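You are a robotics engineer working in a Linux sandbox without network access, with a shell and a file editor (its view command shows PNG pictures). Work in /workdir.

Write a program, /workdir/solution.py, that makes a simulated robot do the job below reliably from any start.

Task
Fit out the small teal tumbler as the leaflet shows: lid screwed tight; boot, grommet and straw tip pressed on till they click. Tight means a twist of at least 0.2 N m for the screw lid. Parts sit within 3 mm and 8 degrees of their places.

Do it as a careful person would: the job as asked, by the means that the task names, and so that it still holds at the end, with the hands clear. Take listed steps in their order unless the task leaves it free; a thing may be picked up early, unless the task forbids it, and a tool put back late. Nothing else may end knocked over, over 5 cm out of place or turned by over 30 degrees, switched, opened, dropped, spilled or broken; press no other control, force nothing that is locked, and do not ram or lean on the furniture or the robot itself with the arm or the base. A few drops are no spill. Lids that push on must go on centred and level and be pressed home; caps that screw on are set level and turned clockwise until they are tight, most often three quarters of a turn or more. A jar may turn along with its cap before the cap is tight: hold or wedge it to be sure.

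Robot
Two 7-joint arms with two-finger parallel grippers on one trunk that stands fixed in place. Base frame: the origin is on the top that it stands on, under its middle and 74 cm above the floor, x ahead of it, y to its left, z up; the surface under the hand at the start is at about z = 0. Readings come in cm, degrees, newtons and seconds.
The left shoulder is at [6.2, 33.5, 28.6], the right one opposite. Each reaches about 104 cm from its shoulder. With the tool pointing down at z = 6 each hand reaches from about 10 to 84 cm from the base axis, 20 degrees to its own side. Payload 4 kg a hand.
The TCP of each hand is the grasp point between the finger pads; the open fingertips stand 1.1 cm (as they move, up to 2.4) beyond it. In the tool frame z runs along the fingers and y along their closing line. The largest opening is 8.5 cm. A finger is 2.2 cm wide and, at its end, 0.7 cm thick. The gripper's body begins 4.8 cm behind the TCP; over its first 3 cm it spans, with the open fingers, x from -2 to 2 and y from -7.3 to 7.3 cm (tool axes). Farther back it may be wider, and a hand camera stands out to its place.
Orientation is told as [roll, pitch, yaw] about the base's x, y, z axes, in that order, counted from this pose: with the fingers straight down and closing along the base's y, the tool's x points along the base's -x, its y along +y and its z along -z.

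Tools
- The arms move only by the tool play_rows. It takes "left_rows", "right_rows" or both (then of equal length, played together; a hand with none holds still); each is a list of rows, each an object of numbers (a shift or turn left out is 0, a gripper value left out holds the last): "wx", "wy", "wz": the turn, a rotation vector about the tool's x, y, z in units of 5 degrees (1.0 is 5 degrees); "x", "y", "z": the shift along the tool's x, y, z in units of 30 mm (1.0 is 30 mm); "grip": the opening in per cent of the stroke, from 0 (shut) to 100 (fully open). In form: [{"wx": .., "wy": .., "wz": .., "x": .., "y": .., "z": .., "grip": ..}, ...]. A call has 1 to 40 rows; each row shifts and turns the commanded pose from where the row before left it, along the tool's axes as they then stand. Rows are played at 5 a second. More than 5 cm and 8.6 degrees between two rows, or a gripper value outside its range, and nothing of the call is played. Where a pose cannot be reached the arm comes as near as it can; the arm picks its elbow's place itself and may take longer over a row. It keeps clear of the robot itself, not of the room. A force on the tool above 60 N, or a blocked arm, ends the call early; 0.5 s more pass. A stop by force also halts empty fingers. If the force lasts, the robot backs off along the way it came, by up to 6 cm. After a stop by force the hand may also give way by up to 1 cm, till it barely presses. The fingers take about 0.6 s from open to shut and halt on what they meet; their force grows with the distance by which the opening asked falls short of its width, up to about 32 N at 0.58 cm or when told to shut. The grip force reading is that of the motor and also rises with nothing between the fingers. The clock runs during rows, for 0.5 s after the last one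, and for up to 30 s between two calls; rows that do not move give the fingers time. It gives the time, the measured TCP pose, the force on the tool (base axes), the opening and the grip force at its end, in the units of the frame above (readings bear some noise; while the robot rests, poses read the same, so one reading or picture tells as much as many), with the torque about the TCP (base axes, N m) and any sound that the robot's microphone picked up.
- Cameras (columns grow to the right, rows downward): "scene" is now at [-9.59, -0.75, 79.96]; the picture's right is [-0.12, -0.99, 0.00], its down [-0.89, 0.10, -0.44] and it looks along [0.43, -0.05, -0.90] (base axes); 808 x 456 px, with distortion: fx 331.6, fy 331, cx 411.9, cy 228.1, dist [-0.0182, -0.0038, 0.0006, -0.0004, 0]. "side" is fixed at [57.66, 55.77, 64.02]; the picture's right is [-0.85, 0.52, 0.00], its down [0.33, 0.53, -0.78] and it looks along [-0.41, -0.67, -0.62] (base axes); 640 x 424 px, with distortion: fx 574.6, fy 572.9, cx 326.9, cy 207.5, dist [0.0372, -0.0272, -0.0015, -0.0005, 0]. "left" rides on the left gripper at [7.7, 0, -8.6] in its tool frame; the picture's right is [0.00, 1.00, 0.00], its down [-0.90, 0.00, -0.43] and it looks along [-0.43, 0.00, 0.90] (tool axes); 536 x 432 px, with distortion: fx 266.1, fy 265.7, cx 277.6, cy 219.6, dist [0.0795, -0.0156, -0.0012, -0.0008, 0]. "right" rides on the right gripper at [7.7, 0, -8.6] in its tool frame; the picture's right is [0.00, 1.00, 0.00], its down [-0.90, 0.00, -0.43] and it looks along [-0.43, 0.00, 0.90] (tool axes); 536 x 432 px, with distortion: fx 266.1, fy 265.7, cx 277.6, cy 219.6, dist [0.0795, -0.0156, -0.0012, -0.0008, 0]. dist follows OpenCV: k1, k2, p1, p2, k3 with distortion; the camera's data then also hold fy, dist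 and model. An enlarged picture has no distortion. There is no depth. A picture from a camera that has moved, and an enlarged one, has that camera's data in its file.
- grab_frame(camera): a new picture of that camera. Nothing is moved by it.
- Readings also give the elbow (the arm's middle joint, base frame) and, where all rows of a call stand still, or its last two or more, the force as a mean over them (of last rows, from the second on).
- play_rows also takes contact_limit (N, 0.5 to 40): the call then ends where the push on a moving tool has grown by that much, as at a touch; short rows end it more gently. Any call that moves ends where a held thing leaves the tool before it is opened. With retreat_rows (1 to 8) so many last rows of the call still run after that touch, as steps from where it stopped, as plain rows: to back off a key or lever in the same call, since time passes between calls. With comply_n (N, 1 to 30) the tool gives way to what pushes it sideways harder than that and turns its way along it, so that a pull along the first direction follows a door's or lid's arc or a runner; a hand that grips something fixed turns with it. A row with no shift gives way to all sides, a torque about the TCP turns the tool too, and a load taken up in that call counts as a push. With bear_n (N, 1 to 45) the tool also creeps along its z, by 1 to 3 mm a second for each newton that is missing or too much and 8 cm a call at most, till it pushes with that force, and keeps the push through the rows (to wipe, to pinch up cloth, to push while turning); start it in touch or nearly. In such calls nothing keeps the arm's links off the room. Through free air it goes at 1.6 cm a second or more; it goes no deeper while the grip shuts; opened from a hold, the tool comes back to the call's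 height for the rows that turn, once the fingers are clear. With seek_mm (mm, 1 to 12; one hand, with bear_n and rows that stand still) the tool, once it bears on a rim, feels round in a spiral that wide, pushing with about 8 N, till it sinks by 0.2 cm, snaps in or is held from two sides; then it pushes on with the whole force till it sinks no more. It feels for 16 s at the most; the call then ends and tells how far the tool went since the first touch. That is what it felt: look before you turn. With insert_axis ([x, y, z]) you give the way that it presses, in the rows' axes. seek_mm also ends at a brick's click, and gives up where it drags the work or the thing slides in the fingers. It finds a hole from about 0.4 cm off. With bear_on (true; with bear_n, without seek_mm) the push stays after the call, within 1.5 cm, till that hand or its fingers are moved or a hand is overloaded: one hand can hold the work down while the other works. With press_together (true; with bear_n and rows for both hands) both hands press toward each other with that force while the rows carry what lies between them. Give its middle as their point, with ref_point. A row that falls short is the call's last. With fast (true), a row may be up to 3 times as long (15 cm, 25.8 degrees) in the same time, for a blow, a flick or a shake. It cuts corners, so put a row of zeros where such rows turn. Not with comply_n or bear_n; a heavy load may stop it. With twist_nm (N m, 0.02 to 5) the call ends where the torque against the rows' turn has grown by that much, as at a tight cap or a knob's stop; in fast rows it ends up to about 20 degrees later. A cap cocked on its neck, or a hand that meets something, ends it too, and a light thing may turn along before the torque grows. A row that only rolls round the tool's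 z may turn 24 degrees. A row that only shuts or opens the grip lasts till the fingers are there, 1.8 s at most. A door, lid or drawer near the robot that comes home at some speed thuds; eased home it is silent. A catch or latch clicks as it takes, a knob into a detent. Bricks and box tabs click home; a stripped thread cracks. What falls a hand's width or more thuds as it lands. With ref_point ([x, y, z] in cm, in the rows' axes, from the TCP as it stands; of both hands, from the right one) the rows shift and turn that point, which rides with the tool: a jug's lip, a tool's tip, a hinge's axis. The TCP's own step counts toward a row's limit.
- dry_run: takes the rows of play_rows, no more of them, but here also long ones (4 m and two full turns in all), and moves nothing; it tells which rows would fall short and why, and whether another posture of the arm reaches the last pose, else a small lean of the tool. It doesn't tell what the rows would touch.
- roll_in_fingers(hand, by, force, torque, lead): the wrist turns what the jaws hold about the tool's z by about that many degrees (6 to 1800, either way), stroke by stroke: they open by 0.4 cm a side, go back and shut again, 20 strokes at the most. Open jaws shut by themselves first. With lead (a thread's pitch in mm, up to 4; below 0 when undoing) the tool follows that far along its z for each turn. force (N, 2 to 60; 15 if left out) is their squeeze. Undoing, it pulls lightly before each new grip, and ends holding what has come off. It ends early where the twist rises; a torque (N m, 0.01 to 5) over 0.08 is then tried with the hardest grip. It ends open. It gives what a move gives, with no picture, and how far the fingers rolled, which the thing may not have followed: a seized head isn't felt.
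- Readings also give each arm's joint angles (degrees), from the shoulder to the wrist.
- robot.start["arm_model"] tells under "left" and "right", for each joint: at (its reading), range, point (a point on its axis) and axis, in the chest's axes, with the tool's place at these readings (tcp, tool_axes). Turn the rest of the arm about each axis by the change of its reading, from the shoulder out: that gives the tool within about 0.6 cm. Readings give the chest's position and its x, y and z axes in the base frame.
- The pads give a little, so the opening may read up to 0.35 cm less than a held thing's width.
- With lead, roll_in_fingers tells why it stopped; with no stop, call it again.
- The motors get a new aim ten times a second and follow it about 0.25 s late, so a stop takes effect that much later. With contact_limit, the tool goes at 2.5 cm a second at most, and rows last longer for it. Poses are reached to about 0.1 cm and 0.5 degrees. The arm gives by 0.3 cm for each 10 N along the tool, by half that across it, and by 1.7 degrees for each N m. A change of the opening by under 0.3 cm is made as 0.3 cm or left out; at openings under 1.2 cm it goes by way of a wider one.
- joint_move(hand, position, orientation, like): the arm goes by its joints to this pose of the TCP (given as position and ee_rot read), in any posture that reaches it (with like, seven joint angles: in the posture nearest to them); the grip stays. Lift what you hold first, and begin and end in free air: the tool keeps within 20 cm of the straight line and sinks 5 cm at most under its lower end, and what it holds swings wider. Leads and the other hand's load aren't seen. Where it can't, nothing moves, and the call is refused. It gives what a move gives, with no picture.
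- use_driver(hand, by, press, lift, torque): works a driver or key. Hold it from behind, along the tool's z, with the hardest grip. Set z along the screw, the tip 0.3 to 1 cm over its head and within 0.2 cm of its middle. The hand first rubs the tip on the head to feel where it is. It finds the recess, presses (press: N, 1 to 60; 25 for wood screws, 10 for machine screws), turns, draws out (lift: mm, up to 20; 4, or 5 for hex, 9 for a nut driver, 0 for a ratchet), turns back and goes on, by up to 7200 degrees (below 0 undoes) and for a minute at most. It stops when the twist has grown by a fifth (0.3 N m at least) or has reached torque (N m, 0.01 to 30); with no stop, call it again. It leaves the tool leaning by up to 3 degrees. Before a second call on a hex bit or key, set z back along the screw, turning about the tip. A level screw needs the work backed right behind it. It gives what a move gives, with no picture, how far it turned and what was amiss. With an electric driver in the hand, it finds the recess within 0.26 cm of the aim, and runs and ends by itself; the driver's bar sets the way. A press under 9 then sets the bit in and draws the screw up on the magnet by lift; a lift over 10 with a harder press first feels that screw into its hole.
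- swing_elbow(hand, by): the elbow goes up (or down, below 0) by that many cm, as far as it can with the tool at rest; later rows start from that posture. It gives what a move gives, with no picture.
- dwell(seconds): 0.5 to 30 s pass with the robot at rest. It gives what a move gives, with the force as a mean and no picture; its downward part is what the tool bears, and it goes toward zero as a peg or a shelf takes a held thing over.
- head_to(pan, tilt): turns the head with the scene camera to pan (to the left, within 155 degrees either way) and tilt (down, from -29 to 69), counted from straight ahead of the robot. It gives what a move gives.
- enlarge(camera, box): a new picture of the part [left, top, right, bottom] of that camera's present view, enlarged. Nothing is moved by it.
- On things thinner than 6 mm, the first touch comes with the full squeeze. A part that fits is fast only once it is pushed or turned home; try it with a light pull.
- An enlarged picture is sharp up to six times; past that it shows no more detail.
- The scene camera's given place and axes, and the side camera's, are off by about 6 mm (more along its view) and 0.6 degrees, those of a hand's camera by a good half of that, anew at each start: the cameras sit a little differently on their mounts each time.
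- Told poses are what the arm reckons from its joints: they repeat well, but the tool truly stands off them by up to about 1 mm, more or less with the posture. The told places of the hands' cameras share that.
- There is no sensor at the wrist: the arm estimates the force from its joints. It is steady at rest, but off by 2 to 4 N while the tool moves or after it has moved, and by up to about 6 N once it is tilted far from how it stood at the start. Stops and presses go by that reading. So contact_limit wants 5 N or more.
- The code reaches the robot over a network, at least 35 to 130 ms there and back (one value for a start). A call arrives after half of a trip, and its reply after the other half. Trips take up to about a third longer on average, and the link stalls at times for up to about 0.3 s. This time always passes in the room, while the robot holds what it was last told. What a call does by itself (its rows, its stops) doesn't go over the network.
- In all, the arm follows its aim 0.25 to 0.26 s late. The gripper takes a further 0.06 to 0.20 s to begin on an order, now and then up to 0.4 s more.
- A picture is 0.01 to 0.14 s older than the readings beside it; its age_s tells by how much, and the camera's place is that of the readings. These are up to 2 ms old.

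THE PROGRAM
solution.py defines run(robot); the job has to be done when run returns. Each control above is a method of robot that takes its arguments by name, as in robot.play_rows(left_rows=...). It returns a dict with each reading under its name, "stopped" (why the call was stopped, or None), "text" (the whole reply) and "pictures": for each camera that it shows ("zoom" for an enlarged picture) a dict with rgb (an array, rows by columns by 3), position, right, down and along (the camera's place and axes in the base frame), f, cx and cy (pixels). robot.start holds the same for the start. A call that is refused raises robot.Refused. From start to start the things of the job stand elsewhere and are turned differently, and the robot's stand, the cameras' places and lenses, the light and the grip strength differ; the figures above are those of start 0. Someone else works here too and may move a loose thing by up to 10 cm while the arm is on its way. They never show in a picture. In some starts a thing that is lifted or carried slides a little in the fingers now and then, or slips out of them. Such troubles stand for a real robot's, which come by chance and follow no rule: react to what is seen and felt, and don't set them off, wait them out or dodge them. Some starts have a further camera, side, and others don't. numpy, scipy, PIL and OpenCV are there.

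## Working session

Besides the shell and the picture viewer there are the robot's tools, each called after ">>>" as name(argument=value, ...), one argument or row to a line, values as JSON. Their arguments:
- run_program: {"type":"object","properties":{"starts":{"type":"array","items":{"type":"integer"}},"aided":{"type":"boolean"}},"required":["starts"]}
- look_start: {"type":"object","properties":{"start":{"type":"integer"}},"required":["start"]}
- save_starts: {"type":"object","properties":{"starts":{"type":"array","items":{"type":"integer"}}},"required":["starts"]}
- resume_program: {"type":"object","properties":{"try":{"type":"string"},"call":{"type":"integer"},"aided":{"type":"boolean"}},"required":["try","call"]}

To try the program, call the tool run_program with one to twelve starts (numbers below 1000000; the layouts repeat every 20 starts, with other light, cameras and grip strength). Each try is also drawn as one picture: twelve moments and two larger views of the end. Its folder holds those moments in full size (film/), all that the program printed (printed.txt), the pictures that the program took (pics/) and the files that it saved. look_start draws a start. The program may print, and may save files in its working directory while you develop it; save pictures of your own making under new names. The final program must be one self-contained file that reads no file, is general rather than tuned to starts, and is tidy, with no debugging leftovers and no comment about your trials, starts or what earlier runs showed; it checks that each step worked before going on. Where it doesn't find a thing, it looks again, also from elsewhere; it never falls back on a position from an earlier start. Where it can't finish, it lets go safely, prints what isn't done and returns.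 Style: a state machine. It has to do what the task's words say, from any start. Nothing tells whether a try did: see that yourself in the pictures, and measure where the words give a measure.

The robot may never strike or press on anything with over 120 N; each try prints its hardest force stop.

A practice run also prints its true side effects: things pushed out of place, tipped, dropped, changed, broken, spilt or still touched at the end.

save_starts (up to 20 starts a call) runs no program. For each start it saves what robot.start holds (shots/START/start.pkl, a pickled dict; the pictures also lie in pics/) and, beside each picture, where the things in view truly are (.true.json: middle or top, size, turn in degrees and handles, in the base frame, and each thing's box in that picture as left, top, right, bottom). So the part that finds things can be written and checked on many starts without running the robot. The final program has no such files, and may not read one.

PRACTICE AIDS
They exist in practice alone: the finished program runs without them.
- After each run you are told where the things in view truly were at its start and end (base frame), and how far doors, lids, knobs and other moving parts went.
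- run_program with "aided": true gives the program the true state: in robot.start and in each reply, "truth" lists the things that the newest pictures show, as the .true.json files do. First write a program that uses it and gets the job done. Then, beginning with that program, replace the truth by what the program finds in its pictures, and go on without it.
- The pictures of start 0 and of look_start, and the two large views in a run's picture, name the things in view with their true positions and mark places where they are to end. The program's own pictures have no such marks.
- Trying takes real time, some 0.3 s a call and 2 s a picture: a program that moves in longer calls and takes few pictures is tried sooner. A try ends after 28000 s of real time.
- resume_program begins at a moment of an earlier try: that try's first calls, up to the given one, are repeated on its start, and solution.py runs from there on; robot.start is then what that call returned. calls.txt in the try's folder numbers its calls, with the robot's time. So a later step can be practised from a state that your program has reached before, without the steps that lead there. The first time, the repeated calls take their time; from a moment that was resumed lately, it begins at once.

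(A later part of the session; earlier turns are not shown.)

```bash
cd /workdir && sed -n 520,1040p solution.py
```

```text
        seen = self.inside(self.project(points))
        seen[seen] = in_sight(points[seen] + 0.05 * unit(self.eye - points[seen]), self.eye, self.screens + screens)
        return seen

    def flow(self, points, axes):
        """How the points' pixels move with a small shift and turn about the given axes."""
        lever = points - axes[:3, 3]
        moves = [np.broadcast_to(a, points.shape) for a in axes[:3, :3].T]
        moves += [np.cross(a, lever) for a in axes[:3, :3].T]
        here = self.project(points)
        return np.stack([(self.project(points + 1e-3 * m) - here) / 1e-3 for m in moves], -1)

    def lookup(self, image, pixels, *layer):
        u, v = ((pixels[..., k] + 0.5).clip(0, self.size[k] - 1).astype(int) for k in (0, 1))
        return image[(*layer, v, u)]


class Fit:
    """Fits the pose of bodies (a list, or a list for each view) to the edges in some views.

    The pose may leave its first guess by shifts along, and turns about, the given axes;
    slack holds the likely size of each (three in cm, three in degrees)."""

    def __init__(self, bodies, guess, views, axes, slack, screens=()):
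        self.bodies, self.guess, self.views, self.axes = bodies, guess, views, axes
        self.screens = list(screens)
        self.slack = np.maximum(np.r_[slack[:3], np.radians(slack[3:])], 1e-5)
        self.step = np.zeros(6)
        self.score = 0.         # the share of the visible outline that lies on edges
        self.shown = 0.         # the share of the outline that is visible
        self.support = 0        # how much of the pictures' edges it explains

    @property
    def pose(self):
        return self.axes @ nudge(self.step) @ inv(self.axes) @ self.guess

    def bodies_in(self, view):
        return moved(self.bodies[view] if isinstance(self.bodies, dict) else self.bodies, self.pose)

    def _outlines(self, spacing):
        axes = self.axes @ shift(*self.step[:3])
        outlines, self.shown = [], 0.
        for view in self.views:
            outline = view.outline(self.bodies_in(view), spacing / view.scale(axes[:3, 3]))
            seen = view.shows(outline[0], self.screens)
            if seen.any():
                points, pixels, across, weight = (values[seen] for values in outline)
                rarity = (np.bincount(sector(across))[sector(across)] + 4.) ** -0.75    # short edges count, too
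                outlines.append((view, pixels, across, weight * rarity / rarity.mean(), view.flow(points, axes)))
                self.shown = max(self.shown, seen.mean())
        return outlines

    def search(self, tries=3000):
        """Looks for the best pose anywhere within the slack, from coarse to fine."""
        chance = np.random.default_rng(0)
        outlines = self._outlines(7.)
        if not outlines:
            return self
        reach = np.sqrt(np.mean(np.concatenate([np.sum(o[4] ** 2, 1) for o in outlines]), 0))
        blur = np.clip(np.max(reach * self.slack) / 9, 2.5, 9.)
        steps = chance.uniform(-2, 2, (tries, 6)) * self.slack - self.step
        steps[0] = 0
        while True:
            score = 0
            for view, pixels, across, weight, flow in outlines:
                some = np.argsort(chance.random(len(weight)) / weight)[:160]
                distance = view.lookup(view.edge_distance, pixels[some] + np.tensordot(steps, flow[some], (1, 2)),
                                       sector(across[some]))
                score = score + np.average(np.exp(-0.5 * (distance / blur) ** 2), 1, weight[some]) / len(outlines)
            score -= 0.004 * np.sum(((self.step + steps) / self.slack) ** 2, 1)
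            best = steps[np.argsort(-score)[:40]]
            if blur < 1.3:
                self.step = self.step + best[0]
                return self
            spread = np.minimum(blur / np.maximum(reach, 1e-6), self.slack / 2)
            steps = np.concatenate([best, (best[:, None] + chance.normal(size=(40, 20, 6)) * spread).reshape(-1, 6)])
            blur *= 0.7

    def polish(self):
        """Draws the outline onto the nearest edges, and scores how much of it lies on one."""
        for tolerance in (3., 2., 1.2):
            outlines = self._outlines(5.)
            if not outlines:
                return self
            change = np.zeros(6)
            for _ in range(4):
                normal, pull = np.diag(self.slack ** -2), -(self.step + change) / self.slack ** 2
                found = total = self.support = 0
                for view, pixels, across, weight, flow in outlines:
                    here = pixels + flow @ change
                    distance, index = view.edge_tree.query(view._keys(here, across))
                    miss = np.sum((view.edge_pixels[index] - here) * across, 1)
                    trust = weight * np.exp(-0.5 * (distance / (1.5 * tolerance)) ** 2 - 0.5 * (miss / tolerance) ** 2)
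                    slope = np.einsum('ni,nij->nj', across, flow)
                    normal += slope.T @ (slope * trust[:, None]) / 4
                    pull += slope.T @ (miss * trust) / 4
                    met = (distance < 3) & (np.abs(miss) < 1.8)
                    found, total = found + weight @ met, total + weight.sum()
                    self.support += len(np.unique(view.edge_pixels[index[met]] // 5 @ [1, 1000]))
                change += np.linalg.solve(normal, pull)
            self.step = self.step + change
        self.score = found / (total + 5)
        return self


# --------------------------------------------------------------------------- the things of the job

BOARD_TOP = 1.8


class Thing:
    """Something to look for, in a frame whose z points up when it stands as it should.

    colour is that of the first body. rests lists the ways it may lie, as (tilt, roll). It looks the
    same after a turn of period degrees about z; None means that it is round."""

    def __init__(self, name, colour, bodies, solids, rests=((0, 0),), period=None, stand=None):
        self.name, self.colour, self.bodies, self.shell = name, colour, bodies, solids
        self.rests, self.period = rests, period
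        self.stand = stand              # its height when it sits in its holder on a board
        self.hull = np.concatenate([body.outline(eye, 0.3)[:, :3] for body in bodies for eye in 99 * np.eye(3)])
        self.centre = (self.hull.min(0) + self.hull.max(0)) / 2
        self.radius = norm(self.hull - self.centre, axis=1).max()
        self.skin = bodies[0].skin(self.radius / 12 if colour == 'dark' else min(self.radius / 6, 0.4))
        self.pose = None

    def middle(self, pose=None):
        return carry(self.pose if pose is None else pose, self.centre[None])[0]

    def heights(self, pose):
        return carry(pose, self.hull)[:, 2]

    def solids(self):
        return moved(self.shell, self.pose)

    def figure(self):
        return moved(self.bodies, self.pose)

    def attitudes(self, rests, step=14.):
        """Its orientations in those rests, turned every way about the vertical."""
        for tilt, roll in rests:
            sweep = 360 * abs(np.sin(np.radians(tilt))) if self.period is None else 360
            span = self.period if self.period and tilt % 180 == 0 else 360
            for heading in np.linspace(0, span, max(1, round(sweep * span / 360 / step)), endpoint=False):
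                yield turn('z', heading) @ turn('y', tilt) @ turn('z', roll)


def figures(things):
    return [body for thing in things for body in thing.figure()]


class Grasp:
    """Ways to take a part across its axis.

    The fingertips go reach cm past the axis point at the given height, or past a point that lies ahead
    of it along the pads, or aside from it along the closing line. The tool comes down the axis, or leans
    by one of the tilts about its closing line. With the tilts among fits, it can put the part in its place.
    From a grasp that flattens the part, the other hand cannot take it over."""

    def __init__(self, width, height, reach, tilts, fits=(), spins=range(0, 360, 15), ahead=0., aside=0.,
                 margin=1.6, cost=0., flattens=False):
        self.width, self.opening = width, min(width + margin, STROKE)
        self.by_wall, self.flattens = aside > 0, flattens
        choices = spins, sorted({sign * tilt for tilt in tilts for sign in (1, -1)}), sorted({-ahead, 0., ahead})
        spin_angle, tilt, ahead = (values.ravel() for values in np.meshgrid(*choices))
        self.tools = (turn('z', spin_angle) @ shift(0, aside, height) @ turn('y', tilt) @ HANG
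                      @ shift(ahead, 0, reach - fingertip(width)))
        self.fits = np.isin(np.abs(tilt), fits)
        self.costs = cost + self.fits * (tilt / 25) ** 2 + 3 * np.abs(ahead)


class Part(Thing):
    """A thing that goes onto the tumbler, with its origin at the height seat."""

    def __init__(self, *description, seat, grasps, click=None, slant=0., reversible=False, soft=False, **more):
        super().__init__(*description, **more)
        self.seat, self.grasps = seat, grasps
        self.click = click              # for a push fit: the radius at which to press on its top
        self.slant = slant              # at which it is hooked over the neck
        self.reversible = reversible    # may it go on either way up?
        self.soft = soft                # does it squash in the grip ...
        self.delicate = soft and click is None      # ... and can it do without a hard one?
        self.top = self.hull[:, 2].max()
        self.flip = shift(z=self.top) @ turn('x', 180)
        self.foot = np.zeros(3)         # the point of the table under its lower end, when last known
        self.fitted = False
        self.troubles = 0
        self.balls = np.concatenate([cover(solid) for solid in self.shell])

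    def mark(self, pose):
        self.foot = pose[:3, 3] * (1, 1, 0)

    def core(self, pose):
        """The middle of its main body."""
        return (pose @ self.shell[0].pose)[:3, 3]

    def ways_up(self):
        """The changes of its frame that leave it looking the same and fit to go on."""
        return [np.eye(4)] + [self.flip] * self.reversible

    def in_holder(self):
        level = self.stand and abs(self.pose[2, 2]) > 0.98
        return bool(level) and abs(self.middle()[2] - self.centre[2] - self.stand) < 0.4


def cover(solid):
    """Balls that roughly fill a cylinder."""
    radius, half = solid.half
    size = min(radius, half)
    ring = spin(np.tile([radius - size, 0.], (10, 1)), np.arange(10) * np.pi / 5)[:10 if radius > half else 1]
    levels = np.linspace(size - half, half - size, int((half - size) / size * 1.5) + 1 + (half > size))
    centres = carry(solid.pose, np.concatenate([ring + level * UP for level in levels]))
    return np.column_stack([centres, np.full(len(centres), size)])


def lying(*tilts):
    return [(tilt, 0) for tilt in tilts]


def make_parts():
    """The parts in the leaflet's order."""
    across_ring = (-30, -15, 0, 15, 30, 150, 165, 180, 195, 210)
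    across_petals = range(0, 360, 60)
    flange = functools.partial(Grasp, 2.1, flattens=True)
    petal = Lathe((0, .09), (.47, .09), (.62, .24), (.62, .86), (.47, 1.01), (0, 1.01))
    petals = [petal.moved(turn('z', angle) @ shift(1.32)) for angle in across_petals]
    hub = Lathe((.57, 0), (.84, 0), (.9, .06), (.9, 1.04), (.84, 1.1), (.57, 1.1), (.45, .98), (.45, .12))
    return [
        Part('boot', 'purple',
             [Lathe((0, 0), (3.15, 0), (3.27, .12), (3.27, 2.55), (3.07, 2.55), (2.95, 2.43), (2.95, .4), (0, .4))],
             [rod(3.25, 0, 2.6)], rests=lying(0, 180, 25, 90), seat=0., soft=True,
             grasps=[Grasp(6.4, 1.5, .6, (0, 20, 180), fits=(0, 20)), Grasp(6.4, 1.3, .6, (90,), cost=1)]),
        Part('tumbler', 'teal',
             [Lathe((0, 0), (2.7, 0), (2.9, .2), (2.9, 10.6), (0, 10.6)),
              Lathe((2.25, 10.6), (2.56, 10.6), (2.56, 12.58), (2.44, 12.7), (2.25, 12.7))],
             [rod(2.88, 0, 10.7), rod(2.58, 10.7, 12.7)], rests=lying(90, 0, 180), seat=.4, click=2.2,
             grasps=[Grasp(5.15, 11.7, .8, (0,), fits=(0,), margin=2.2), Grasp(5.7, 1.2, .8, (180,), margin=2.)]
             + [Grasp(5.7, height, reach, (70, 90, 110), cost=abs(height - 6) / 2 + (1 - reach))
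                for height in (3, 4.5, 6, 7.5) for reach in (1., .5)]),
        Part('handle', 'purple',
             [Lathe((2.74, 0), (3.12, 0), (3.12, .68), (2.64, .68), (2.64, .1))]
             + tube(.39, (3.1, 0, .34), (4.8, 0, .34), (5.47, 0, -.3), (5.47, 0, -4.15), (4.69, 0, -5.75)),
             [rod(3.12, 0, .65), rod(.4, -5.9, .7, 5.4), rod(.7, -.05, .7, 4.1)],
             rests=[(180, 0), (-37, 0), (90, 60), (90, -60)], period=360, stand=8.6, seat=11.1, slant=8.,
             grasps=[Grasp(6.2, .33, .65, (0, 20, 40, 160, 180), fits=(0, 20), spins=across_ring, margin=1.5),
                     Grasp(6.2, .33, .15, range(0, 181, 15), margin=1.3, cost=1),
                     Grasp(.7, .33, .15, (0, 20, 40, 140, 160, 180), aside=2.8, cost=4)]),
        Part('seal', 'white',
             [Lathe((1.79, 0), (2., 0), (2.15, .15), (2.15, .62), (2.59, .62), (2.59, .85), (1.79, .85))],
             [rod(2.58, 0, .85)], rests=lying(0, 180, 25, 155), stand=2.52, seat=12.5,
             grasps=[Grasp(1.1, .6, .22, (0, 15, 30), fits=(0, 15), aside=2., margin=1.4),
                     Grasp(1.1, .45, .25, (150, 165, 180), aside=2., margin=1.4)]),
        Part('lid', 'purple',
             [Lathe((2.62, 0), (2.98, 0), (2.98, 1.78), (2.86, 1.9), (.81, 1.9), (.71, 1.8), (.71, 1.5), (2.62, 1.5))],
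             [rod(2.95, 0, 1.9)], rests=lying(0, 30, 180, 150, 90), seat=11.9,
             grasps=[Grasp(5.85, 1.1, .5, (0, 15, 30, 60, 90, 120, 150, 180), fits=(0, 15, 30)),
                     Grasp(5.85, 1.3, .2, (0, 15, 30), fits=(0, 15, 30), cost=1)]),
        Part('grommet', 'white',
             [Lathe((.43, 0), (.54, 0), (.64, .1), (.64, .61), (1.1, .61), (1.1, 1.43), (1., 1.53), (.63, 1.53),
                    (.43, 1.33))],
             [rod(1.08, .6, 1.53), rod(.63, 0, .6)], rests=lying(0, 51, 180, 90, 130), stand=1.2, seat=13.2,
             click=.85, soft=True,
             grasps=[flange(1.1, .35, (0, 15), fits=(0, 15), ahead=.45, margin=1.4),
                     flange(1.1, .1, (0, 15, 30), fits=(0, 15, 30), ahead=.45, margin=1.2, cost=2.5),
                     Grasp(1.25, .3, .25, (150, 165, 180), ahead=.4, margin=1.4),
                     flange(1.05, .35, range(45, 181, 15), ahead=.55, margin=1.2, cost=1)]),
        Part('straw', 'pink',
             [Lathe((.29, 0), (.33, 0), (.4, .07), (.4, 17.73), (.33, 17.8), (.29, 17.8))],
             [rod(.4, 0, 17.8)], rests=lying(90, 78), stand=.2, seat=1.2,
             grasps=[Grasp(.8, 16.3, .9, (0,), fits=(0,), margin=1.8), Grasp(.8, 1.5, .9, (180,), margin=1.8)]
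             + [Grasp(.8, height, .25, (70, 90, 110), cost=abs(height - 11) / 6)
                for height in (1.3, 3, 5, 8, 11, 13, 16.5)]),
        Part('daisy', 'white',
             petals + [hub],
             [rod(1.85, 0, 1.1)], rests=[(0, 0), (25, 0), (25, 30), (50, 30), (90, 30)], period=60, stand=2.6,
             seat=14.7, reversible=True, soft=True,
             grasps=[Grasp(3.5, .55, .6, (0, 20), fits=(0, 20), spins=across_petals),
                     Grasp(3.5, .55, .35, (0, 20, 45, 90), fits=(0, 20), spins=across_petals, cost=.7),
                     Grasp(3.5, .55, .2, (20, 35, 50), fits=(20, 35), spins=across_petals, ahead=.6, cost=2)]),
        Part('tip', 'yellow',
             [Lathe((.42, 0), (.65, 0), (.65, 1.), (.52, 2.62), (.27, 2.62), (.27, 1.), (.42, 1.))],
             [rod(.65, 0, 2.62)], rests=lying(0, 90, 180), stand=2.6, seat=18., click=0., soft=True,
             grasps=[Grasp(1.27, 1.3, .5, (0, 20), fits=(0, 20)),
                     Grasp(1.2, 1.8, .25, (0,), fits=(0,), cost=1),
                     Grasp(1.3, .1, .45, (90,)), Grasp(1.3, .5, .3, (120, 135, 160, 180)),
                     Grasp(1.25, 1.2, .3, range(45, 136, 15), ahead=.6, margin=1.2, cost=2)]),
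    ]


def make_fixtures():
    """The things that stay where they are: two boards, the handle's post and the leaflet."""
    boards = [Thing('board', 'dark', [Block(width / 2, 11., BOARD_TOP / 2).moved(shift(z=BOARD_TOP / 2))],
                    [Solid(shift(z=BOARD_TOP / 2), (width / 2, 11., BOARD_TOP / 2))], period=180)
              for width in (19., 18.)]
    post = Thing('post', 'wood', [drum(2.9, 0, 6.8), drum(2.3, 6.8, 7.3)], [rod(2.9, 0, 7.3)])
    sheet = turn('y', 32.) @ shift(z=15.5)
    leaflet = Thing('leaflet', 'white', [Block(14.85, 21., .1).moved(sheet @ shift(z=.8) @ turn('y', -90))],
                    [Solid(sheet @ shift(5.), (5., 21., 15.5))], period=360)
    return boards, post, leaflet


# --------------------------------------------------------------------------- finding

def slide(view, thing, poses, allowed):
    """Slides the thing's outline, in each of the poses, over the view.

    allowed(points, pose) tells where its middle may be. Yields scores with the best poses."""
    likeness = view.likeness(thing.colour)
    size = thing.radius * view.scale(view.at_height(view.size / 2, BOARD_TOP))
    blur = np.clip(0.06 * size, 1.5, 7.)
    stride, border = int(blur + 0.5), int(1.6 * size) + 1
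    layers = np.concatenate([np.maximum(0, 1 - view.edge_distance / (3 * blur)), likeness[None]], dtype=np.float32)
    layers = np.pad(layers, ((0, 0), (border, border), (border, border)))
    strides = np.array([1, layers.shape[2]])
    likely = (cv2.blur(likeness, (border, border)) > 0.02) & (view.edge_distance.min(0) < 0.8 * size)
    pixels = stride * np.argwhere(likely[::stride, ::stride])[:, ::-1]
    cells = (pixels // (0.15 * view.focal)) @ [1, 1000]
    sample = thing.skin[::len(thing.skin) // 60 + 1]

    def gather(anchors, offsets, layer):
        offsets = np.clip(np.round(offsets), -border, border).astype(int) + border
        return layers.ravel()[(anchors @ strides)[:, None] + offsets @ strides + layer * layers[0].size]

    for pose in poses:
        centre = thing.middle(pose)
        spots = view.at_height(pixels, centre[2])
        free = allowed(spots, pose)
        for cell in np.unique(cells[free]):
            here = np.flatnonzero(free & (cells == cell))
            middle = spots[here].mean(0)
            placed = shift(*middle - centre) @ pose
            bodies, origin = moved(thing.bodies, placed), view.project(middle)
            _, outline, across, weight = view.outline(bodies, thing.radius / 5)
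            some = slice(None, None, len(outline) // 50 + 1)
            edges = gather(pixels[here], outline[some] - origin, sector(across[some]))
            skin = carry(placed, sample)
            tint = gather(pixels[here], view.project(skin[in_sight(skin, view.eye, bodies)]) - origin, BINS)
            score = edges @ weight[some] / weight[some].sum() * (0.4 + 0.6 * tint.sum(1) / max(tint.shape[1], 1))
            yield score.max(), shift(*spots[here[np.argmax(score)]] - centre) @ pose


def colouring(view, thing, pose, screens):
    """The share of the thing's visible surface that has its colour."""
    skin = carry(pose, thing.skin)
    skin = skin[view.shows(skin, moved(thing.bodies, pose) + screens)]
    return view.lookup(view.likeness(thing.colour), view.project(skin)).sum() / max(len(skin), 1)


def refit(thing, pose, views, slack, screens=(), tries=1000, enough=0.6):
    """Fits a thing near the pose, with slack in the base's axes.

    The fit's merit tells how well it matches; it is lower unless enough of the thing shows."""
    axes = shift(*thing.middle(pose))
    fit = Fit(thing.bodies, pose, views, axes, slack, screens).search(tries).polish()
    tint = np.mean([colouring(view, thing, fit.pose, fit.screens) for view in views])
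    fit.merit = fit.score * (0.5 + 0.5 * tint) * min(1., fit.shown / enough)
    return fit


def find(thing, views, poses, allowed, slacks, screens=(), count=4):
    """The best few fits of a thing in the views, best first."""
    guesses = [(score, pose, view) for view in views for score, pose in slide(view, thing, poses, allowed)]
    kept = []
    for _, pose, view in sorted(guesses, key=lambda guess: -guess[0]):
        if len(kept) < count and not any(alike(thing, pose, other) for other, _ in kept):
            kept.append((pose, view))
    fits = [refit(thing, pose, [view], slack, screens) for pose, view in kept for slack in slacks]
    return sorted(fits, key=worth, reverse=True)


def worth(fit):
    """Ranks the fits: a good one that explains many edges comes first."""
    return fit.merit * fit.support ** 0.5


def allot(choices):
    """From each list of (part, fit) one at most, so that they explain most and no two claim the same place."""
    def apart(chosen):
        cores = [part.core(fit.pose)[:2] for part, fit in chosen]
        return all(norm(a - b) > 2.5 for a, b in itertools.combinations(cores, 2))

    ways = ([choice for choice in way if choice] for way in itertools.product(*(c + [None] for c in choices)))
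    return max(filter(apart, ways), key=lambda chosen: sum(worth(fit) for _, fit in chosen))


def aim_bow(handle, pose, view, screens):
    """The handle's pose, turned about its ring to where the view shows its bow; None if it shows none."""
    bow, screens = handle.bodies[1:], screens + moved(handle.bodies[:1], pose)
    skin, purple = np.concatenate([body.skin(0.3) for body in bow]), view.likeness('purple')

    def tint(turned):
        points = carry(turned, skin)
        points = points[view.shows(points, screens + moved(bow, turned))]
        return view.lookup(purple, view.project(points)).sum() / (len(points) + 15)

    poses = sorted(pose @ turn('z', np.arange(0., 360., 6.)), key=tint)[-14:]
    fits = [Fit(bow, turned, [view], pose, (.03, .03, .03, .5, .5, 3.), screens).search(200).polish()
            for turned in poses]
    merits = [fit.score * tint(fit.pose) * min(2 * fit.shown, 1.) for fit in fits]
    return fits[np.argmax(merits)].pose if max(merits) > 0.12 else None


def bow_fits(handle, pose, fit):
    """The handle's fit, if there is one, with its ring in that pose and its bow where the fit's view shows it."""
    pose = aim_bow(handle, pose, fit.views[0], fit.screens)
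    return [] if pose is None else [refit(handle, pose, fit.views, (.1, .1, .1, 1., 1., 1.), fit.screens)]


def by_ring(handle, fits_of):
    """Fits of a handle that leans at any slant. fits_of(thing) finds its ring; the bow is then added."""
    ring = Thing('ring', handle.colour, handle.bodies[:1], handle.shell[:1], lying(0, 20, 40, 60, 75, 90))
    ways_up = np.eye(4), shift(*2 * ring.centre) @ turn('x', 180)
    rings = [refit(ring, fit.pose, fit.views, (.3, .3, .4, 6., 6., 6.), fit.screens, 2000) for fit in fits_of(ring)[:4]]
    return [whole for fit in rings for way in ways_up for whole in bow_fits(handle, fit.pose @ way, fit)]


def with_bow(part, fit):
    """The fit; for the handle, one with the bow where the view shows it."""
    return (bow_fits(part, fit.pose, fit) + [fit])[0] if part.name == 'handle' else fit


def alike(thing, a, b):
    apart = thing.middle(a) - thing.middle(b)
    close = norm(apart) < max(1.5, thing.radius / 2) and abs(apart[2]) < 1.2
    turned = thing.period and abs(wrap(azimuth((inv(a) @ b)[:3, 0]), thing.period)) > 35
    return close and between(a[:3, 2], b[:3, 2]) < 22 and not turned


# --------------------------------------------------------------------------- what is where

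ROUGH = (.5, .5, .3, 8., 8., 8.)        # slack of a fit after a search, ...
LEVEL = (.4, .4, .3, .4, .4, 8.)        # ... and of one whose thing lies level


class Room:
    """All that the robot knows of the table."""

    def __init__(self):
        self.parts = make_parts()
        self.named = {part.name: part for part in self.parts}
        self.boards, self.post, self.leaflet = make_fixtures()
        self.fixtures = self.boards + [self.post, self.leaflet]
        self.holders = {}               # pegs and rails, by the part that was seen on them
        self.mistakes = {}              # by the part: places where a closer look showed nothing
        self.placed = None              # a part on the tumbler that is not yet found to sit right

    def known(self, but=()):
        return [thing for thing in self.fixtures + self.parts if thing.pose is not None and thing not in but]

    def fitted(self):
        return [part for part in self.parts if part.fitted]

    def stack(self):
        return [part for part in self.parts if part.fitted or part is self.placed]

    def solids(self, but=()):
        bounds = [Solid(shift(0, 72, 50), (100, 10, 50)), Solid(shift(76, 0, 50), (10, 100, 50))]
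        if self.leaflet.pose is None:
            bounds.append(Solid(shift(z=9), (100, 100, 9)))
        holders = [solid for part, solid in self.holders.items()
                   if part not in but or part.pose is None or not over(part.middle(), solid)]
        return bounds + holders + [solid for thing in self.known(but) for solid in thing.solids()]

    def screens(self, but=()):
        return figures(thing for thing in self.known(but) if thing is not self.leaflet)

    @staticmethod
    def trunk(side=None):
        """The robot's own stand, head post and shoulders, without the shoulder on that side."""
        return ([Solid(shift(-1, 0, 6), (9, 3, 6)), rod(5, 0, 6),
                 rod(2.5, 0, 72).moved(shift(z=11) @ turn('y', -11))]
                + [rod(6, 0, 35, 6, 33 * sign) for name, sign in SIDES.items() if name != side])

    def off_boards(self, points):
        """How far the points lie outside the boards, seen from above; below 0 over one."""
        flat = [Solid(board.pose, (*board.shell[0].half[:2], 999)) for board in self.boards]
        return np.min([solid.distance(points) for solid in flat], 0)

    def middle(self):
        return np.mean([board.pose[:3, 3] for board in self.boards], 0)

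    def in_work_area(self, points):
        """Which points lie round the boards and the robot, and neither in the robot nor under the leaflet."""
        sheet = (points - self.leaflet.pose[:3, 3]) @ self.leaflet.pose[:3, :3]
        hidden = (sheet[:, 0] > -1.5) & (np.abs(sheet[:, 1]) < 25)
        hidden |= np.any([solid.distance(points) < -0.5 for solid in self.trunk()], 0)
        return (np.abs(points[:, 0] - 20) < 33) & (np.abs(points[:, 1] - self.middle()[1]) < 54) & ~hidden

    # ---- the furniture

    def fixtures_stand(self, view):
        """Is the furniture known, and does the scene camera show the boards where they were?"""
        if any(thing.pose is None for thing in self.fixtures):
            return False
        self.register(view, (.6, .6, 0, 0, 0, .3))
        return all(refit(board, board.pose, [view], (.5, .5, .1, .3, .3, 1.5), self.screens([board])).score > 0.4
                   for board in self.boards)

    def find_boards(self, view):
        """Looks for the boards and the post in a view of the whole table."""
        def clear_of_boards(points, pose):
            taken = [board.pose[:2, 3] for board in self.boards if board.pose is not None]
            return in_range(points, pose) & np.all([norm(points[:, :2] - at, axis=1) > 16 for at in taken], 0)

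        for thing in self.fixtures:
            thing.pose = None
        for board in self.boards:
            self._place(board, view, list(board.attitudes(board.rests, 8.)), clear_of_boards, 0.3)
        self._place_post(view)
        poses = sorted((board.pose for board in self.boards), key=lambda pose: norm((pose - self.post.pose)[:2, 3]))
        for board, pose in zip(self.boards, poses):         # the wider one bears the post
            board.pose = refit(board, pose, [view], (.6, .6, 0, 0, 0, 1.5)).pose

    def measure_board(self, board, view):
        """Corrects a board's place by the view of a hand camera, which is truer than the scene camera."""
        fit = refit(board, board.pose, [view], (1.5, 1.5, 0, 0, 0, 1.5), self.post.figure(), 3000)
        if fit.score < 0.3:
            raise Trouble('a board is not where it was seen')
        board.pose = fit.pose

    def complete(self, view):
```

```bash
cd /workdir && sed -n 1040,1500p solution.py
```

```text
    def complete(self, view):
        """Corrects the scene camera's place by the measured boards, and finds the other furniture."""
        self.post.pose = None
        self.register(view, (1.1, 1.1, 1.2, .4, .4, .4))
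        self._place_post(view)
        self._place(self.leaflet, view, turn('z', np.arange(-36., 37., 6.)), in_range, 0.4)

    def _place_post(self, view):
        self._place(self.post, view, [shift(z=BOARD_TOP)], lambda points, pose: self.off_boards(points) < 0, 0.15)

    def _place(self, thing, view, poses, allowed, least):
        fits = find(thing, [view], poses, allowed, [(1., 1., .1, .3, .3, 5.)], count=3)
        if not fits or fits[0].merit < least:
            raise Trouble(f'the {thing.name} is not in sight')
        thing.pose = upright(fits[0].pose, poses[0][2, 3])

    def register(self, view, slack):
        """Corrects the scene camera's place by the things whose places are known."""
        fit = Fit(self.screens(), np.eye(4), [view], shift(*self.middle()), slack).search().polish()
        view.camera = inv(fit.pose) @ view.camera

    def review(self, view, centre, but):
        """Corrects the places of the things around a point by a hand camera's view."""
        for thing in self.known(but + self.stack()):
            if min(solid.distance(centre) for solid in thing.solids()) < 12:
                fit = refit(thing, thing.pose, [view], (.9, .9, .02, .1, .1, 1.5), self.screens([thing]))
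                if fit.score > 0.55 and fit.shown > 0.2:
                    change = fit.pose @ inv(thing.pose)
                    thing.pose = fit.pose
                    if thing in self.holders:
                        self.holders[thing] = self.holders[thing].moved(change)

    def crowding(self, points, radius, but):
        """How unfit places on the table are for a thing that needs that much room; 0 is good."""
        gaps = [solid.distance(points + height * UP) - wanted for solid in self.solids(but) + self.trunk()
                for height, wanted in ((1.5, radius), (8., radius + 4))]
        gaps += [norm(points - part.middle(), axis=-1) - radius - 8 for part in self.known(but + self.fixtures)
                 if part.heights(part.pose).min() < 0.6]
        return np.maximum(0, -np.min(gaps, 0))

    def free_spot(self, radius, but, near=(26., 0.)):
        """The place on the table, near the given one, with most room for a thing."""
        points = np.array([(x, y, 0.) for x in range(17, 42) for y in range(-30, 31)])
        return points[np.argmin(self.crowding(points, radius, but) + norm(points[:, :2] - near, axis=1) / 15)]

    # ---- the tumbler with what is on it

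    def cup(self, parts):
        """The parts up to the grommet as one thing."""
        parts = parts[1:2] + parts[:1] + parts[2:6]
        pose = shift(*self.named['boot'].pose[:3, 3])
        cup = Thing('tumbler', parts[0].colour, moved(figures(parts), inv(pose)), [],
                    period=360 if self.named['handle'] in parts else None)
        cup.pose = pose
        return cup

    def move_cup(self, change):
        for part in self.stack():
            part.pose = change @ part.pose

    def cup_shift(self, view, screens, slack):
        """How far from its known place a hand camera shows the tumbler, going by its round parts."""
        round_parts = [part for part in self.fitted()[:6] if part.period is None]
        cup = self.cup(round_parts)
        axes = shift(*cup.pose[:2, 3], min(cup.heights(cup.pose).max(), 14.))
        screens = screens + figures(part for part in self.fitted() if part not in round_parts)
        for play, least in ((slack, 0.38), (1.5, 0.55)):
            fit = Fit(cup.bodies, cup.pose, [view], axes, (play, play, .01, .03, .03, 0.), screens).search().polish()
            if fit.score > least or fit.shown < 0.2 and play == slack:
                return shift(*fit.step[:2] * (fit.score > 0.45))
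        raise Trouble('the tumbler is not where it was')

    def cup_has_risen(self, view, rise, screens):
        """Does a hand camera show the tumbler that much higher than it stood?"""
        cup = self.cup([part for part in self.fitted()[:6] if part.period is None])
        stood, risen = (refit(cup, shift(z=lift) @ cup.pose, [view], (.4, .4, .3, 1., 1., 0.), screens, 2000).score
                        for lift in (0., rise))
        return risen > max(0.55, stood + 0.2)

    def find_cup(self, views):
        """Looks for the tumbler anywhere in the views. Tells whether it is there."""
        cup = self.cup(self.stack())
        fits = find(cup, views, self.resting(cup, cup.rests),
                    lambda points, pose: self.may_lie(cup, points, pose) & self.in_work_area(points),
                    [LEVEL], self.screens(self.parts), count=6)
        if not fits or fits[0].merit < 0.3:
            return False
        level = BOARD_TOP * (self.off_boards(fits[0].pose[:3, 3]) < 0)
        self.move_cup(upright(fits[0].pose, level) @ inv(cup.pose))
        return True

    def look_on_cup(self, part, view):
        """The part's pose on the tumbler: where it is thought to be, or any way up on the top; else None."""
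        least = 0.57 if part.name in ('seal', 'lid') else 0.35      # these two resemble the bare neck
        screens = self.screens([part])
        close, loose = (refit(part, part.pose, [view], slack, screens, 2000, 0.25)
                        for slack in ((.03, .03, .3, .5, .5, 10.), (.4, .4, .4, 8., 8., 10.)))
        fit = loose if loose.merit > close.merit + 0.1 else close
        if fit.merit > least + 0.12:
            return fit.pose
        strays = self.strays(part, part.seat, view, screens)
        if part.name == 'handle':
            strays += by_ring(part, lambda ring: self.strays(ring, part.seat, view, screens))
        stray = max(strays, key=worth, default=None)
        if stray and stray.merit > max(fit.merit + 0.15, 0.55):
            return stray.pose
        return fit.pose if fit.merit > least else None

    def strays(self, thing, seat, view, screens):
        """The fits of a thing that hangs askew over its seat, lies on the tumbler's top or is caught on the straw."""
        (x, y, base), straw = self.named['boot'].pose[:3, 3], self.named['straw']
        top = max(part.heights(part.pose).max() for part in self.fitted()[:6])
        poses = [shift(z=base + seat + lift) @ pose for lift in (0.4, 1.4) for pose in thing.attitudes(lying(0, 20))]
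        for pose in thing.attitudes(thing.rests):
            poses.append(shift(z=top - 0.4 - thing.heights(pose).min()) @ pose)
            if straw.fitted:
                poses.append(shift(z=straw.heights(straw.pose).max() - thing.middle(pose)[2]) @ pose)
        return find(thing, [view], poses, lambda points, pose: norm(points[:, :2] - (x, y), axis=1) < 4,
                    [ROUGH], screens, count=8)

    # ---- the loose parts

    def may_lie(self, thing, points, pose):
        """At which points the thing may be, at the height of that pose."""
        off = self.off_boards(points)
        return off < 1.5 if thing.heights(pose).min() > 0.1 else off > max(-1.5, 1.3 - thing.radius)

    def resting(self, part, rests):
        """The part's poses, at the origin, on the table, on a board and in its holder."""
        perches = lying(0, 30)[:len(rests)] if part.stand else []
        poses = [shift(z=part.stand) @ pose for pose in part.attitudes(perches)]
        for pose in part.attitudes(rests):
            poses += [shift(z=level - part.heights(pose).min()) @ pose for level in (0, BOARD_TOP)]
        return poses

    def sightings(self, part, views, rests, near=None, count=6):
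        """The fits of a loose part, best first; near limits the search to (point, distance)."""
        def allowed(shape, points, pose):
            free = self.may_lie(shape, points, pose)
            if near:
                return free & (norm(points[:, :2] - near[0][:2], axis=1) < near[1])
            free &= self.in_work_area(points)
            cores = points - shape.middle(pose) + part.core(pose)
            for other in self.known(self.fixtures + [part]):
                if other.colour == part.colour:
                    free &= norm(cores - other.core(other.pose), axis=1) > min(part.radius, other.radius)
            for place in self.mistakes.get(part, ()):
                free &= norm(points[:, :2] - place[:2], axis=1) > 2
            return free

        def fits_of(shape, rests, slacks):
            return find(shape, views, self.resting(shape, rests), functools.partial(allowed, shape), slacks,
                        self.screens([part]), count)

        fits = fits_of(part, rests, [LEVEL, ROUGH])
        if part.name == 'handle' and len(rests) > 1 and not (fits and fits[0].merit > 0.6):
            fits += by_ring(part, lambda ring: fits_of(ring, ring.rests, [ROUGH]))
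        return [fit for fit in sorted(fits, key=worth, reverse=True) if fit.merit > 0.62       # pegs resemble parts
                or not any(over(part.middle(fit.pose), holder) for holder in self.holders.values())]

    def look_for(self, part, view, near=None, count=6):
        """The best fit of a loose part that may lie any way up, if there is one."""
        fits = self.sightings(part, [view], part.rests, near, count)
        if near and fits and part.pose is not None:
            unmoved = refit(part, shift(*near[0] - part.middle()) @ part.pose, [view], LEVEL, fits[0].screens)
            if unmoved.merit > fits[0].merit and unmoved.support > 0.8 * fits[0].support:
                fits = [unmoved]
        return with_bow(part, fits[0]) if fits else None

    def survey(self, wide, close, parts):
        """Looks for these parts: as they usually lie, in the wide views and then the close ones, then any way up.

        A part that does not show is taken to be hidden where it was last seen."""
        last_seen = {part: part.pose for part in parts}
        for part in parts:
            part.pose = None
        for views, count, least in ((wide, 1, 0.55), (close, 1, 0.55), (wide + close, None, 0.3)):
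            for colour in dict.fromkeys(part.colour for part in parts):
                group = [part for part in parts if part.colour == colour and part.pose is None]
                choices = [[(part, fit) for fit in self.sightings(part, views, part.rests[:count]) if fit.merit > least]
                           for part in group]
                for part, fit in allot(choices):
                    self.note(part, self.settled(part, with_bow(part, fit)))
        for part in parts:
            part.pose = last_seen[part] if part.pose is None else part.pose

    def settled(self, part, fit):
        """The pose, along the fit's line of sight, in which the part best rests on something."""
        middle = part.middle(fit.pose)
        pose, sight = levelled(fit.pose, middle, 6.), middle - fit.views[0].eye
        off, on_end = self.off_boards(middle), abs(pose[2, 2]) > 0.999
        levels = {BOARD_TOP: off < 1.5, 0.: off > -min(part.radius, 1.5)}
        if on_end and part.stand:
            levels = {**(levels if (0, 0) in part.rests else {}), part.stand: off < 0}
        choices = [(fit.merit - 0.08, fit.pose)]
        for level in (level for level, possible in levels.items() if possible):
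            guess = shift(*sight * (level - part.heights(pose).min()) / sight[2]) @ pose
            rested = refit(part, guess, fit.views, at_rest(pose, .15), fit.screens, 500)
            choices.append((rested.merit + 0.08 * (level == part.stand), rested.pose))
        return max(choices, key=lambda choice: choice[0])[1]

    def note(self, part, pose):
        """Keeps a loose part's pose, and the holder that it shows to be there."""
        if part.name == 'straw':        # its ends look alike
            pose = min(pose, pose @ part.flip, key=lambda pose: norm(pose[:3, 3] - part.foot))
        if part.period is None:
            pose = frame(pose[:3, 3], pose[:3, 2], (1e-3, 0, 1))
        part.pose = pose
        if part.in_holder() and BOARD_TOP < part.stand < 4:
            radius, rise = (2., 0.) if part.name == 'seal' else (1., 1.2)
            self.holders[part] = rod(radius, 0, part.stand + rise, *pose[:2, 3])


def in_range(points, _):
    """Which points lie where furniture may stand."""
    return (points[:, 0] > 8) & (points[:, 0] < 80) & (np.abs(points[:, 1]) < 52)


def over(point, holder):
    return norm(point[:2] - holder.pose[:2, 3]) < 1.3


def levelled(pose, pivot, limit=4.):
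    """The pose, set exactly on end or on its side if it nearly is."""
    error = wrap(between(pose[:3, 2], UP), 90.)
    correction = np.radians(error) * unit(np.cross(pose[:3, 2], UP)) * (abs(error) < limit)
    return nudge(np.r_[pivot, correction]) @ shift(*-pivot) @ pose


def at_rest(pose, play):
    """The slack of a fit whose thing rests at the pose's height."""
    tilt = 0.03 if abs(wrap(between(pose[:3, 2], UP), 90.)) < 0.5 else 2.
    return play, play, 0.01, tilt, tilt, 2.


def upright(pose, height):
    """The level pose at that height that is nearest to the given one."""
    return shift(*pose[:2, 3], height) @ turn('z', azimuth(pose[:3, 0]))


# --------------------------------------------------------------------------- moving

MOUNT_SLACK = np.array([.3, .3, .5, .3, .3, .3])        # how far a hand camera may sit off its told place


class Link:
    """The robot, with its newest readings."""

    def __init__(self, robot):
        self.robot = robot
        self.readings = dict(robot.start)
        self.clicks = 0

    def call(self, control, **arguments):
        try:
            reply = getattr(self.robot, control)(**arguments)
        except self.robot.Refused as refusal:
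            raise Trouble(f'{control} was refused: {refusal}') from None
        self.readings.update(reply)
        self.clicks += any('heard' in line and ('snap' in line or 'click' in line)
                           for line in reply['text'].splitlines())
        return reply


class Camera:
    """One of the robot's cameras, with its colour cast and the error of its mount."""

    def __init__(self, link, name):
        self.link, self.name = link, name
        picture = link.call('grab_frame', camera=name)['pictures'][name]
        self.focal, self.middle = picture['f'], np.array([picture['cx'], picture['cy']])
        self.size = np.array(np.shape(picture['rgb'])[1::-1]) - 1
        self.cast = colour_cast(picture['rgb'])
        self.first_place = told_camera(picture)
        self.error = np.eye(4)

    def look(self, place, points, zoom, screens=()):
        """A view that holds the points, enlarged by zoom at most, from the camera's present place."""
        local = carry(inv(place), np.asarray(points, float))
        pixels = np.clip(self.middle + self.focal * local[:, :2] / np.maximum(local[:, 2:], 1.), 0, self.size)
        low, high = pixels.min(0), pixels.max(0)
        span = self.size * np.clip(np.max((high - low) / self.size), 1 / zoom, 1)
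        corner = np.clip((low + high - span) / 2, 0, self.size - span)
        box = [int(value) for value in (*corner, *corner + span)]
        picture = self.link.call('enlarge', camera=self.name, box=box)['pictures']['zoom']
        return View(picture, told_camera(picture) @ self.error, self.cast, screens)


def around(points, margin):
    """The points with a margin on every side."""
    return (np.reshape(points, (-1, 1, 3)) + margin * np.r_[np.eye(3), -np.eye(3)]).reshape(-1, 3)


class Arm:
    """One arm: its readings, what it carries, and the moves it can make."""

    def __init__(self, link, side, room):
        self.link, self.side, self.room = link, side, room
        self.other = None
        self.aim = self.pose            # the commanded pose
        self.part = None                # what the fingers hold ...
        self.hold = None                # ... its pose in the tool frame ...
        self.grasp = None               # ... and how it was taken
        self.misses = 0                 # looks that did not show it in the fingers
        self.trail = []                 # postures that it has lately come through
        self.camera = self.mount = None
        self.chance = np.random.default_rng(1)
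        self.whim = 0.                  # how much chance has a say in the choice of a posture

    def reading(self, name):
        return np.array(self.link.readings[f'{self.side}_{name}'])

    @property
    def pose(self):
        pose = shift(*self.reading('position'))
        pose[:3, :3] = Rotation.from_euler('xyz', self.reading('ee_rot'), degrees=True).as_matrix()
        return pose @ HANG

    @property
    def joints(self):
        return wrap(self.reading('joint angles'))

    @property
    def opening(self):
        return float(self.reading('opening'))

    # ---- looking

    def calibrate(self):
        """Finds how the hand camera truly sits, from the finger pads at three openings."""
        camera = Camera(self.link, self.side)
        self.mount = inv(self.pose) @ camera.first_place
        pads = {}
        for opening in (1.5, 5., STROKE):
            edges = pad_edges(self.grip(opening)).moved(self.pose)
            corners = around(carry(edges.pose, edges.starts), 0.9)
            pads[camera.look(self.pose @ self.mount, corners, 3.)] = [edges]
        told = next(iter(pads)).camera
        fits = [Fit(pads, np.eye(4), list(pads), told, width * MOUNT_SLACK).search().polish().polish()
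                for width in (1., 1.5, 2.5)]
        fit = max(fits, key=lambda fit: round(fit.score, 1))
        if fit.score < 0.5:
            raise Trouble(f'the {self.side} camera does not make out its fingers')
        camera.error = inv(told) @ inv(fit.pose) @ told
        self.camera = camera

    def fingers(self):
        return moved(finger_blocks(self.opening), self.pose)

    def look(self, points, zoom=3.):
        return self.camera.look(self.pose @ self.mount, points, zoom, self.fingers() + self.other.fingers())

    def load(self):
        """The held part's bodies as they are now."""
        squash = np.diag([1., min(1., self.opening / self.grasp.width) if self.part.soft else 1., 1., 1.])
        return moved(self.part.bodies, self.pose @ squash @ self.hold)

    def holds(self):
        """Do the fingers feel the part between them?"""
        least = self.grasp.width * (0.5 if self.part.soft else 0.7) - 0.1
        return least < self.opening < self.grasp.width + 0.55

    def see_hold(self, view, play=(.15, .08, .01)):
        """Measures how the part sits in the fingers: nearly as before, unless it is seen to have slid."""
        axes = self.pose @ shift(z=fingertip(self.opening) - 0.6)
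        fit = Fit(self.load(), np.eye(4), [view], axes, (*play, 1., 1., 2.)).search().polish()
        shifted = Fit(self.load(), np.eye(4), [view], axes, (.3, .15, .4, 1., 1.5, 2.)).search().polish()
        if shifted.score > fit.score + 0.08 and shifted.support > 0.6 * fit.support:
            fit = shifted
        for swing in (0, 25, -25, 50, -50):
            swung = axes @ turn('y', swing) @ inv(axes)
            slid = Fit(self.load(), swung, [view], axes, (.6, .15, .7, 5., 12., 8.)).search().polish()
            if slid.score > fit.score + (0.15 if swing else 0.08) and slid.support > 0.6 * fit.support:
                fit = slid
            if fit.score > 0.65:
                break
        if fit.score < 0.4:
            self.misses += 1
            raise Trouble(f'the {self.part.name} is not seen in the fingers')
        self.hold = inv(self.pose) @ fit.pose @ self.pose @ self.hold

    def load_points(self):
        return around(carry(self.pose @ self.hold, self.part.hull), 0.8)

    # ---- planning

    def tool_balls(self):
        """The hand with its load."""
        balls = hand_balls(self.opening)
        if self.part:
            balls = np.concatenate([balls, place_balls(self.hold, self.part.balls)])
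        return balls

    def body_balls(self):
        return np.concatenate([place_balls(self.pose, self.tool_balls()),
                               link_balls(self.side, self.joints)])

    def link_gap(self, joints, solids):
        return gap_to_solids(link_balls(self.side, joints), solids + self.room.trunk(self.side))

    def postures(self, poses, solids):
        """For each run of tool poses (n x m x 4 x 4): the best joints at its first pose, and
        the cost of going through it with that swing of the elbow."""
        joints = inverse(self.side, poses[:, :, None], SWINGS)
        cost = strain(joints).max(1) + ((SWINGS - 20) / 60) ** 2
        cost[np.abs(np.diff(joints, axis=1)).max((1, 3), initial=0) > 100] = np.inf
        cost += np.maximum(0, 4 - self.link_gap(joints, solids).min(1)) ** 4 / 16
        cost += self.whim * self.chance.random(cost.shape[:1] + (1,))
        best = np.argmin(cost, 1)
        rows = np.arange(len(poses))
        return joints[rows, 0, best], cost[rows, best]

    def gaps(self, joints, solids):
        """How far the arm and its load keep from everything, in each posture."""
        tool = place_balls(forward(self.side, joints)[2], self.tool_balls())
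        whole = np.concatenate([tool, link_balls(self.side, joints)], -2)
        return np.min([gap_to_solids(tool, solids + self.room.trunk()),
                       self.link_gap(joints, solids),
                       gap_to_balls(whole, self.other.body_balls()) - 1.], 0)

    def waypoints(self, start, goal):
        """Postures that may lie on the way: off both ends, between them, on the trail, at rest, and some by chance."""
        def nearby(joints, by, back=0.):
            choice = inverse(self.side, shift(*by) @ forward(self.side, joints)[2] @ shift(z=-back), SWINGS)
            return choice[np.argmin(np.abs(choice - joints).sum(1) + strain(choice))]

        ends = [nearby(joints, up * UP, back) for joints in (start, goal)
                for up, back in ((3, 0), (7, 0), (12, 0), (18, 0), (25, 0), (0, 3), (0, 7), (6, 6))]
        middles = [nearby(start + (goal - start) * t, up * UP) for t in (0.3, 0.5, 0.7) for up in (5, 12, 20)]
        chances = [nearby(start + (goal - start) * t, self.chance.uniform((-30, -15, -5), (8, 15, 25)))
                   for t in np.linspace(0, 1, 40)]
        chances += [nearby(joints, self.chance.uniform((-10, -14, 0), (14, 14, 12))) for joints in (start, goal) * 20]
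        chances += [middles[4] + self.chance.normal(0, spread, 7) for spread in range(10, 50)]
        postures = np.array(ends + middles + self.trail + [self.rest_joints()] + chances)
        tips = forward(self.side, postures)[2][:, :3, 3]
        rear = min(10, tips[0, 0] - 5, tips[len(ends) // 2, 0] - 5)
        return postures[np.isfinite(strain(postures)) & (tips[:, 0] > rear) & (tips[:, 2] < 75)]

    def route(self, goal):
        """Postures that lead to the goal by the shortest way with room to spare."""
        solids = self.room.solids()
        nodes = np.concatenate([[self.joints, goal], self.waypoints(self.joints, goal)])
        gaps = self.gaps(nodes, solids)
        tips = forward(self.side, nodes)[2][:, :3, 3]
        lengths = 10 + norm(tips[:, None] - tips, axis=-1) + np.abs(nodes[:, None] - nodes).max(-1) / 4

        @functools.cache
        def spare(a, b):
            """The largest margin, growing from the gaps at both ends, that a straight way keeps."""
            way = np.linspace(nodes[a], nodes[b], int(np.abs(nodes[b] - nodes[a]).max() / 2.5) + 2)
            from_ends = norm(forward(self.side, way)[2][:, None, :3, 3] - tips[:2], axis=-1)
            gap = self.gaps(way, solids)
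            return np.maximum(gap, 20 * np.max((gap[:, None] - gaps[:2] + 0.3) / (from_ends + 1e-3), 1)).min()

        for margin in (3., 2., 1., 0.4) if gaps[1] > -1 else ():
            usable = gaps >= np.minimum(margin, gaps[:2].min() - 0.3)
            graph = lengths * usable * usable[:, None]
            for _ in range(120):
                previous = dijkstra(graph, indices=1, return_predecessors=True)[1]
                if previous[0] < 0:
                    break
```

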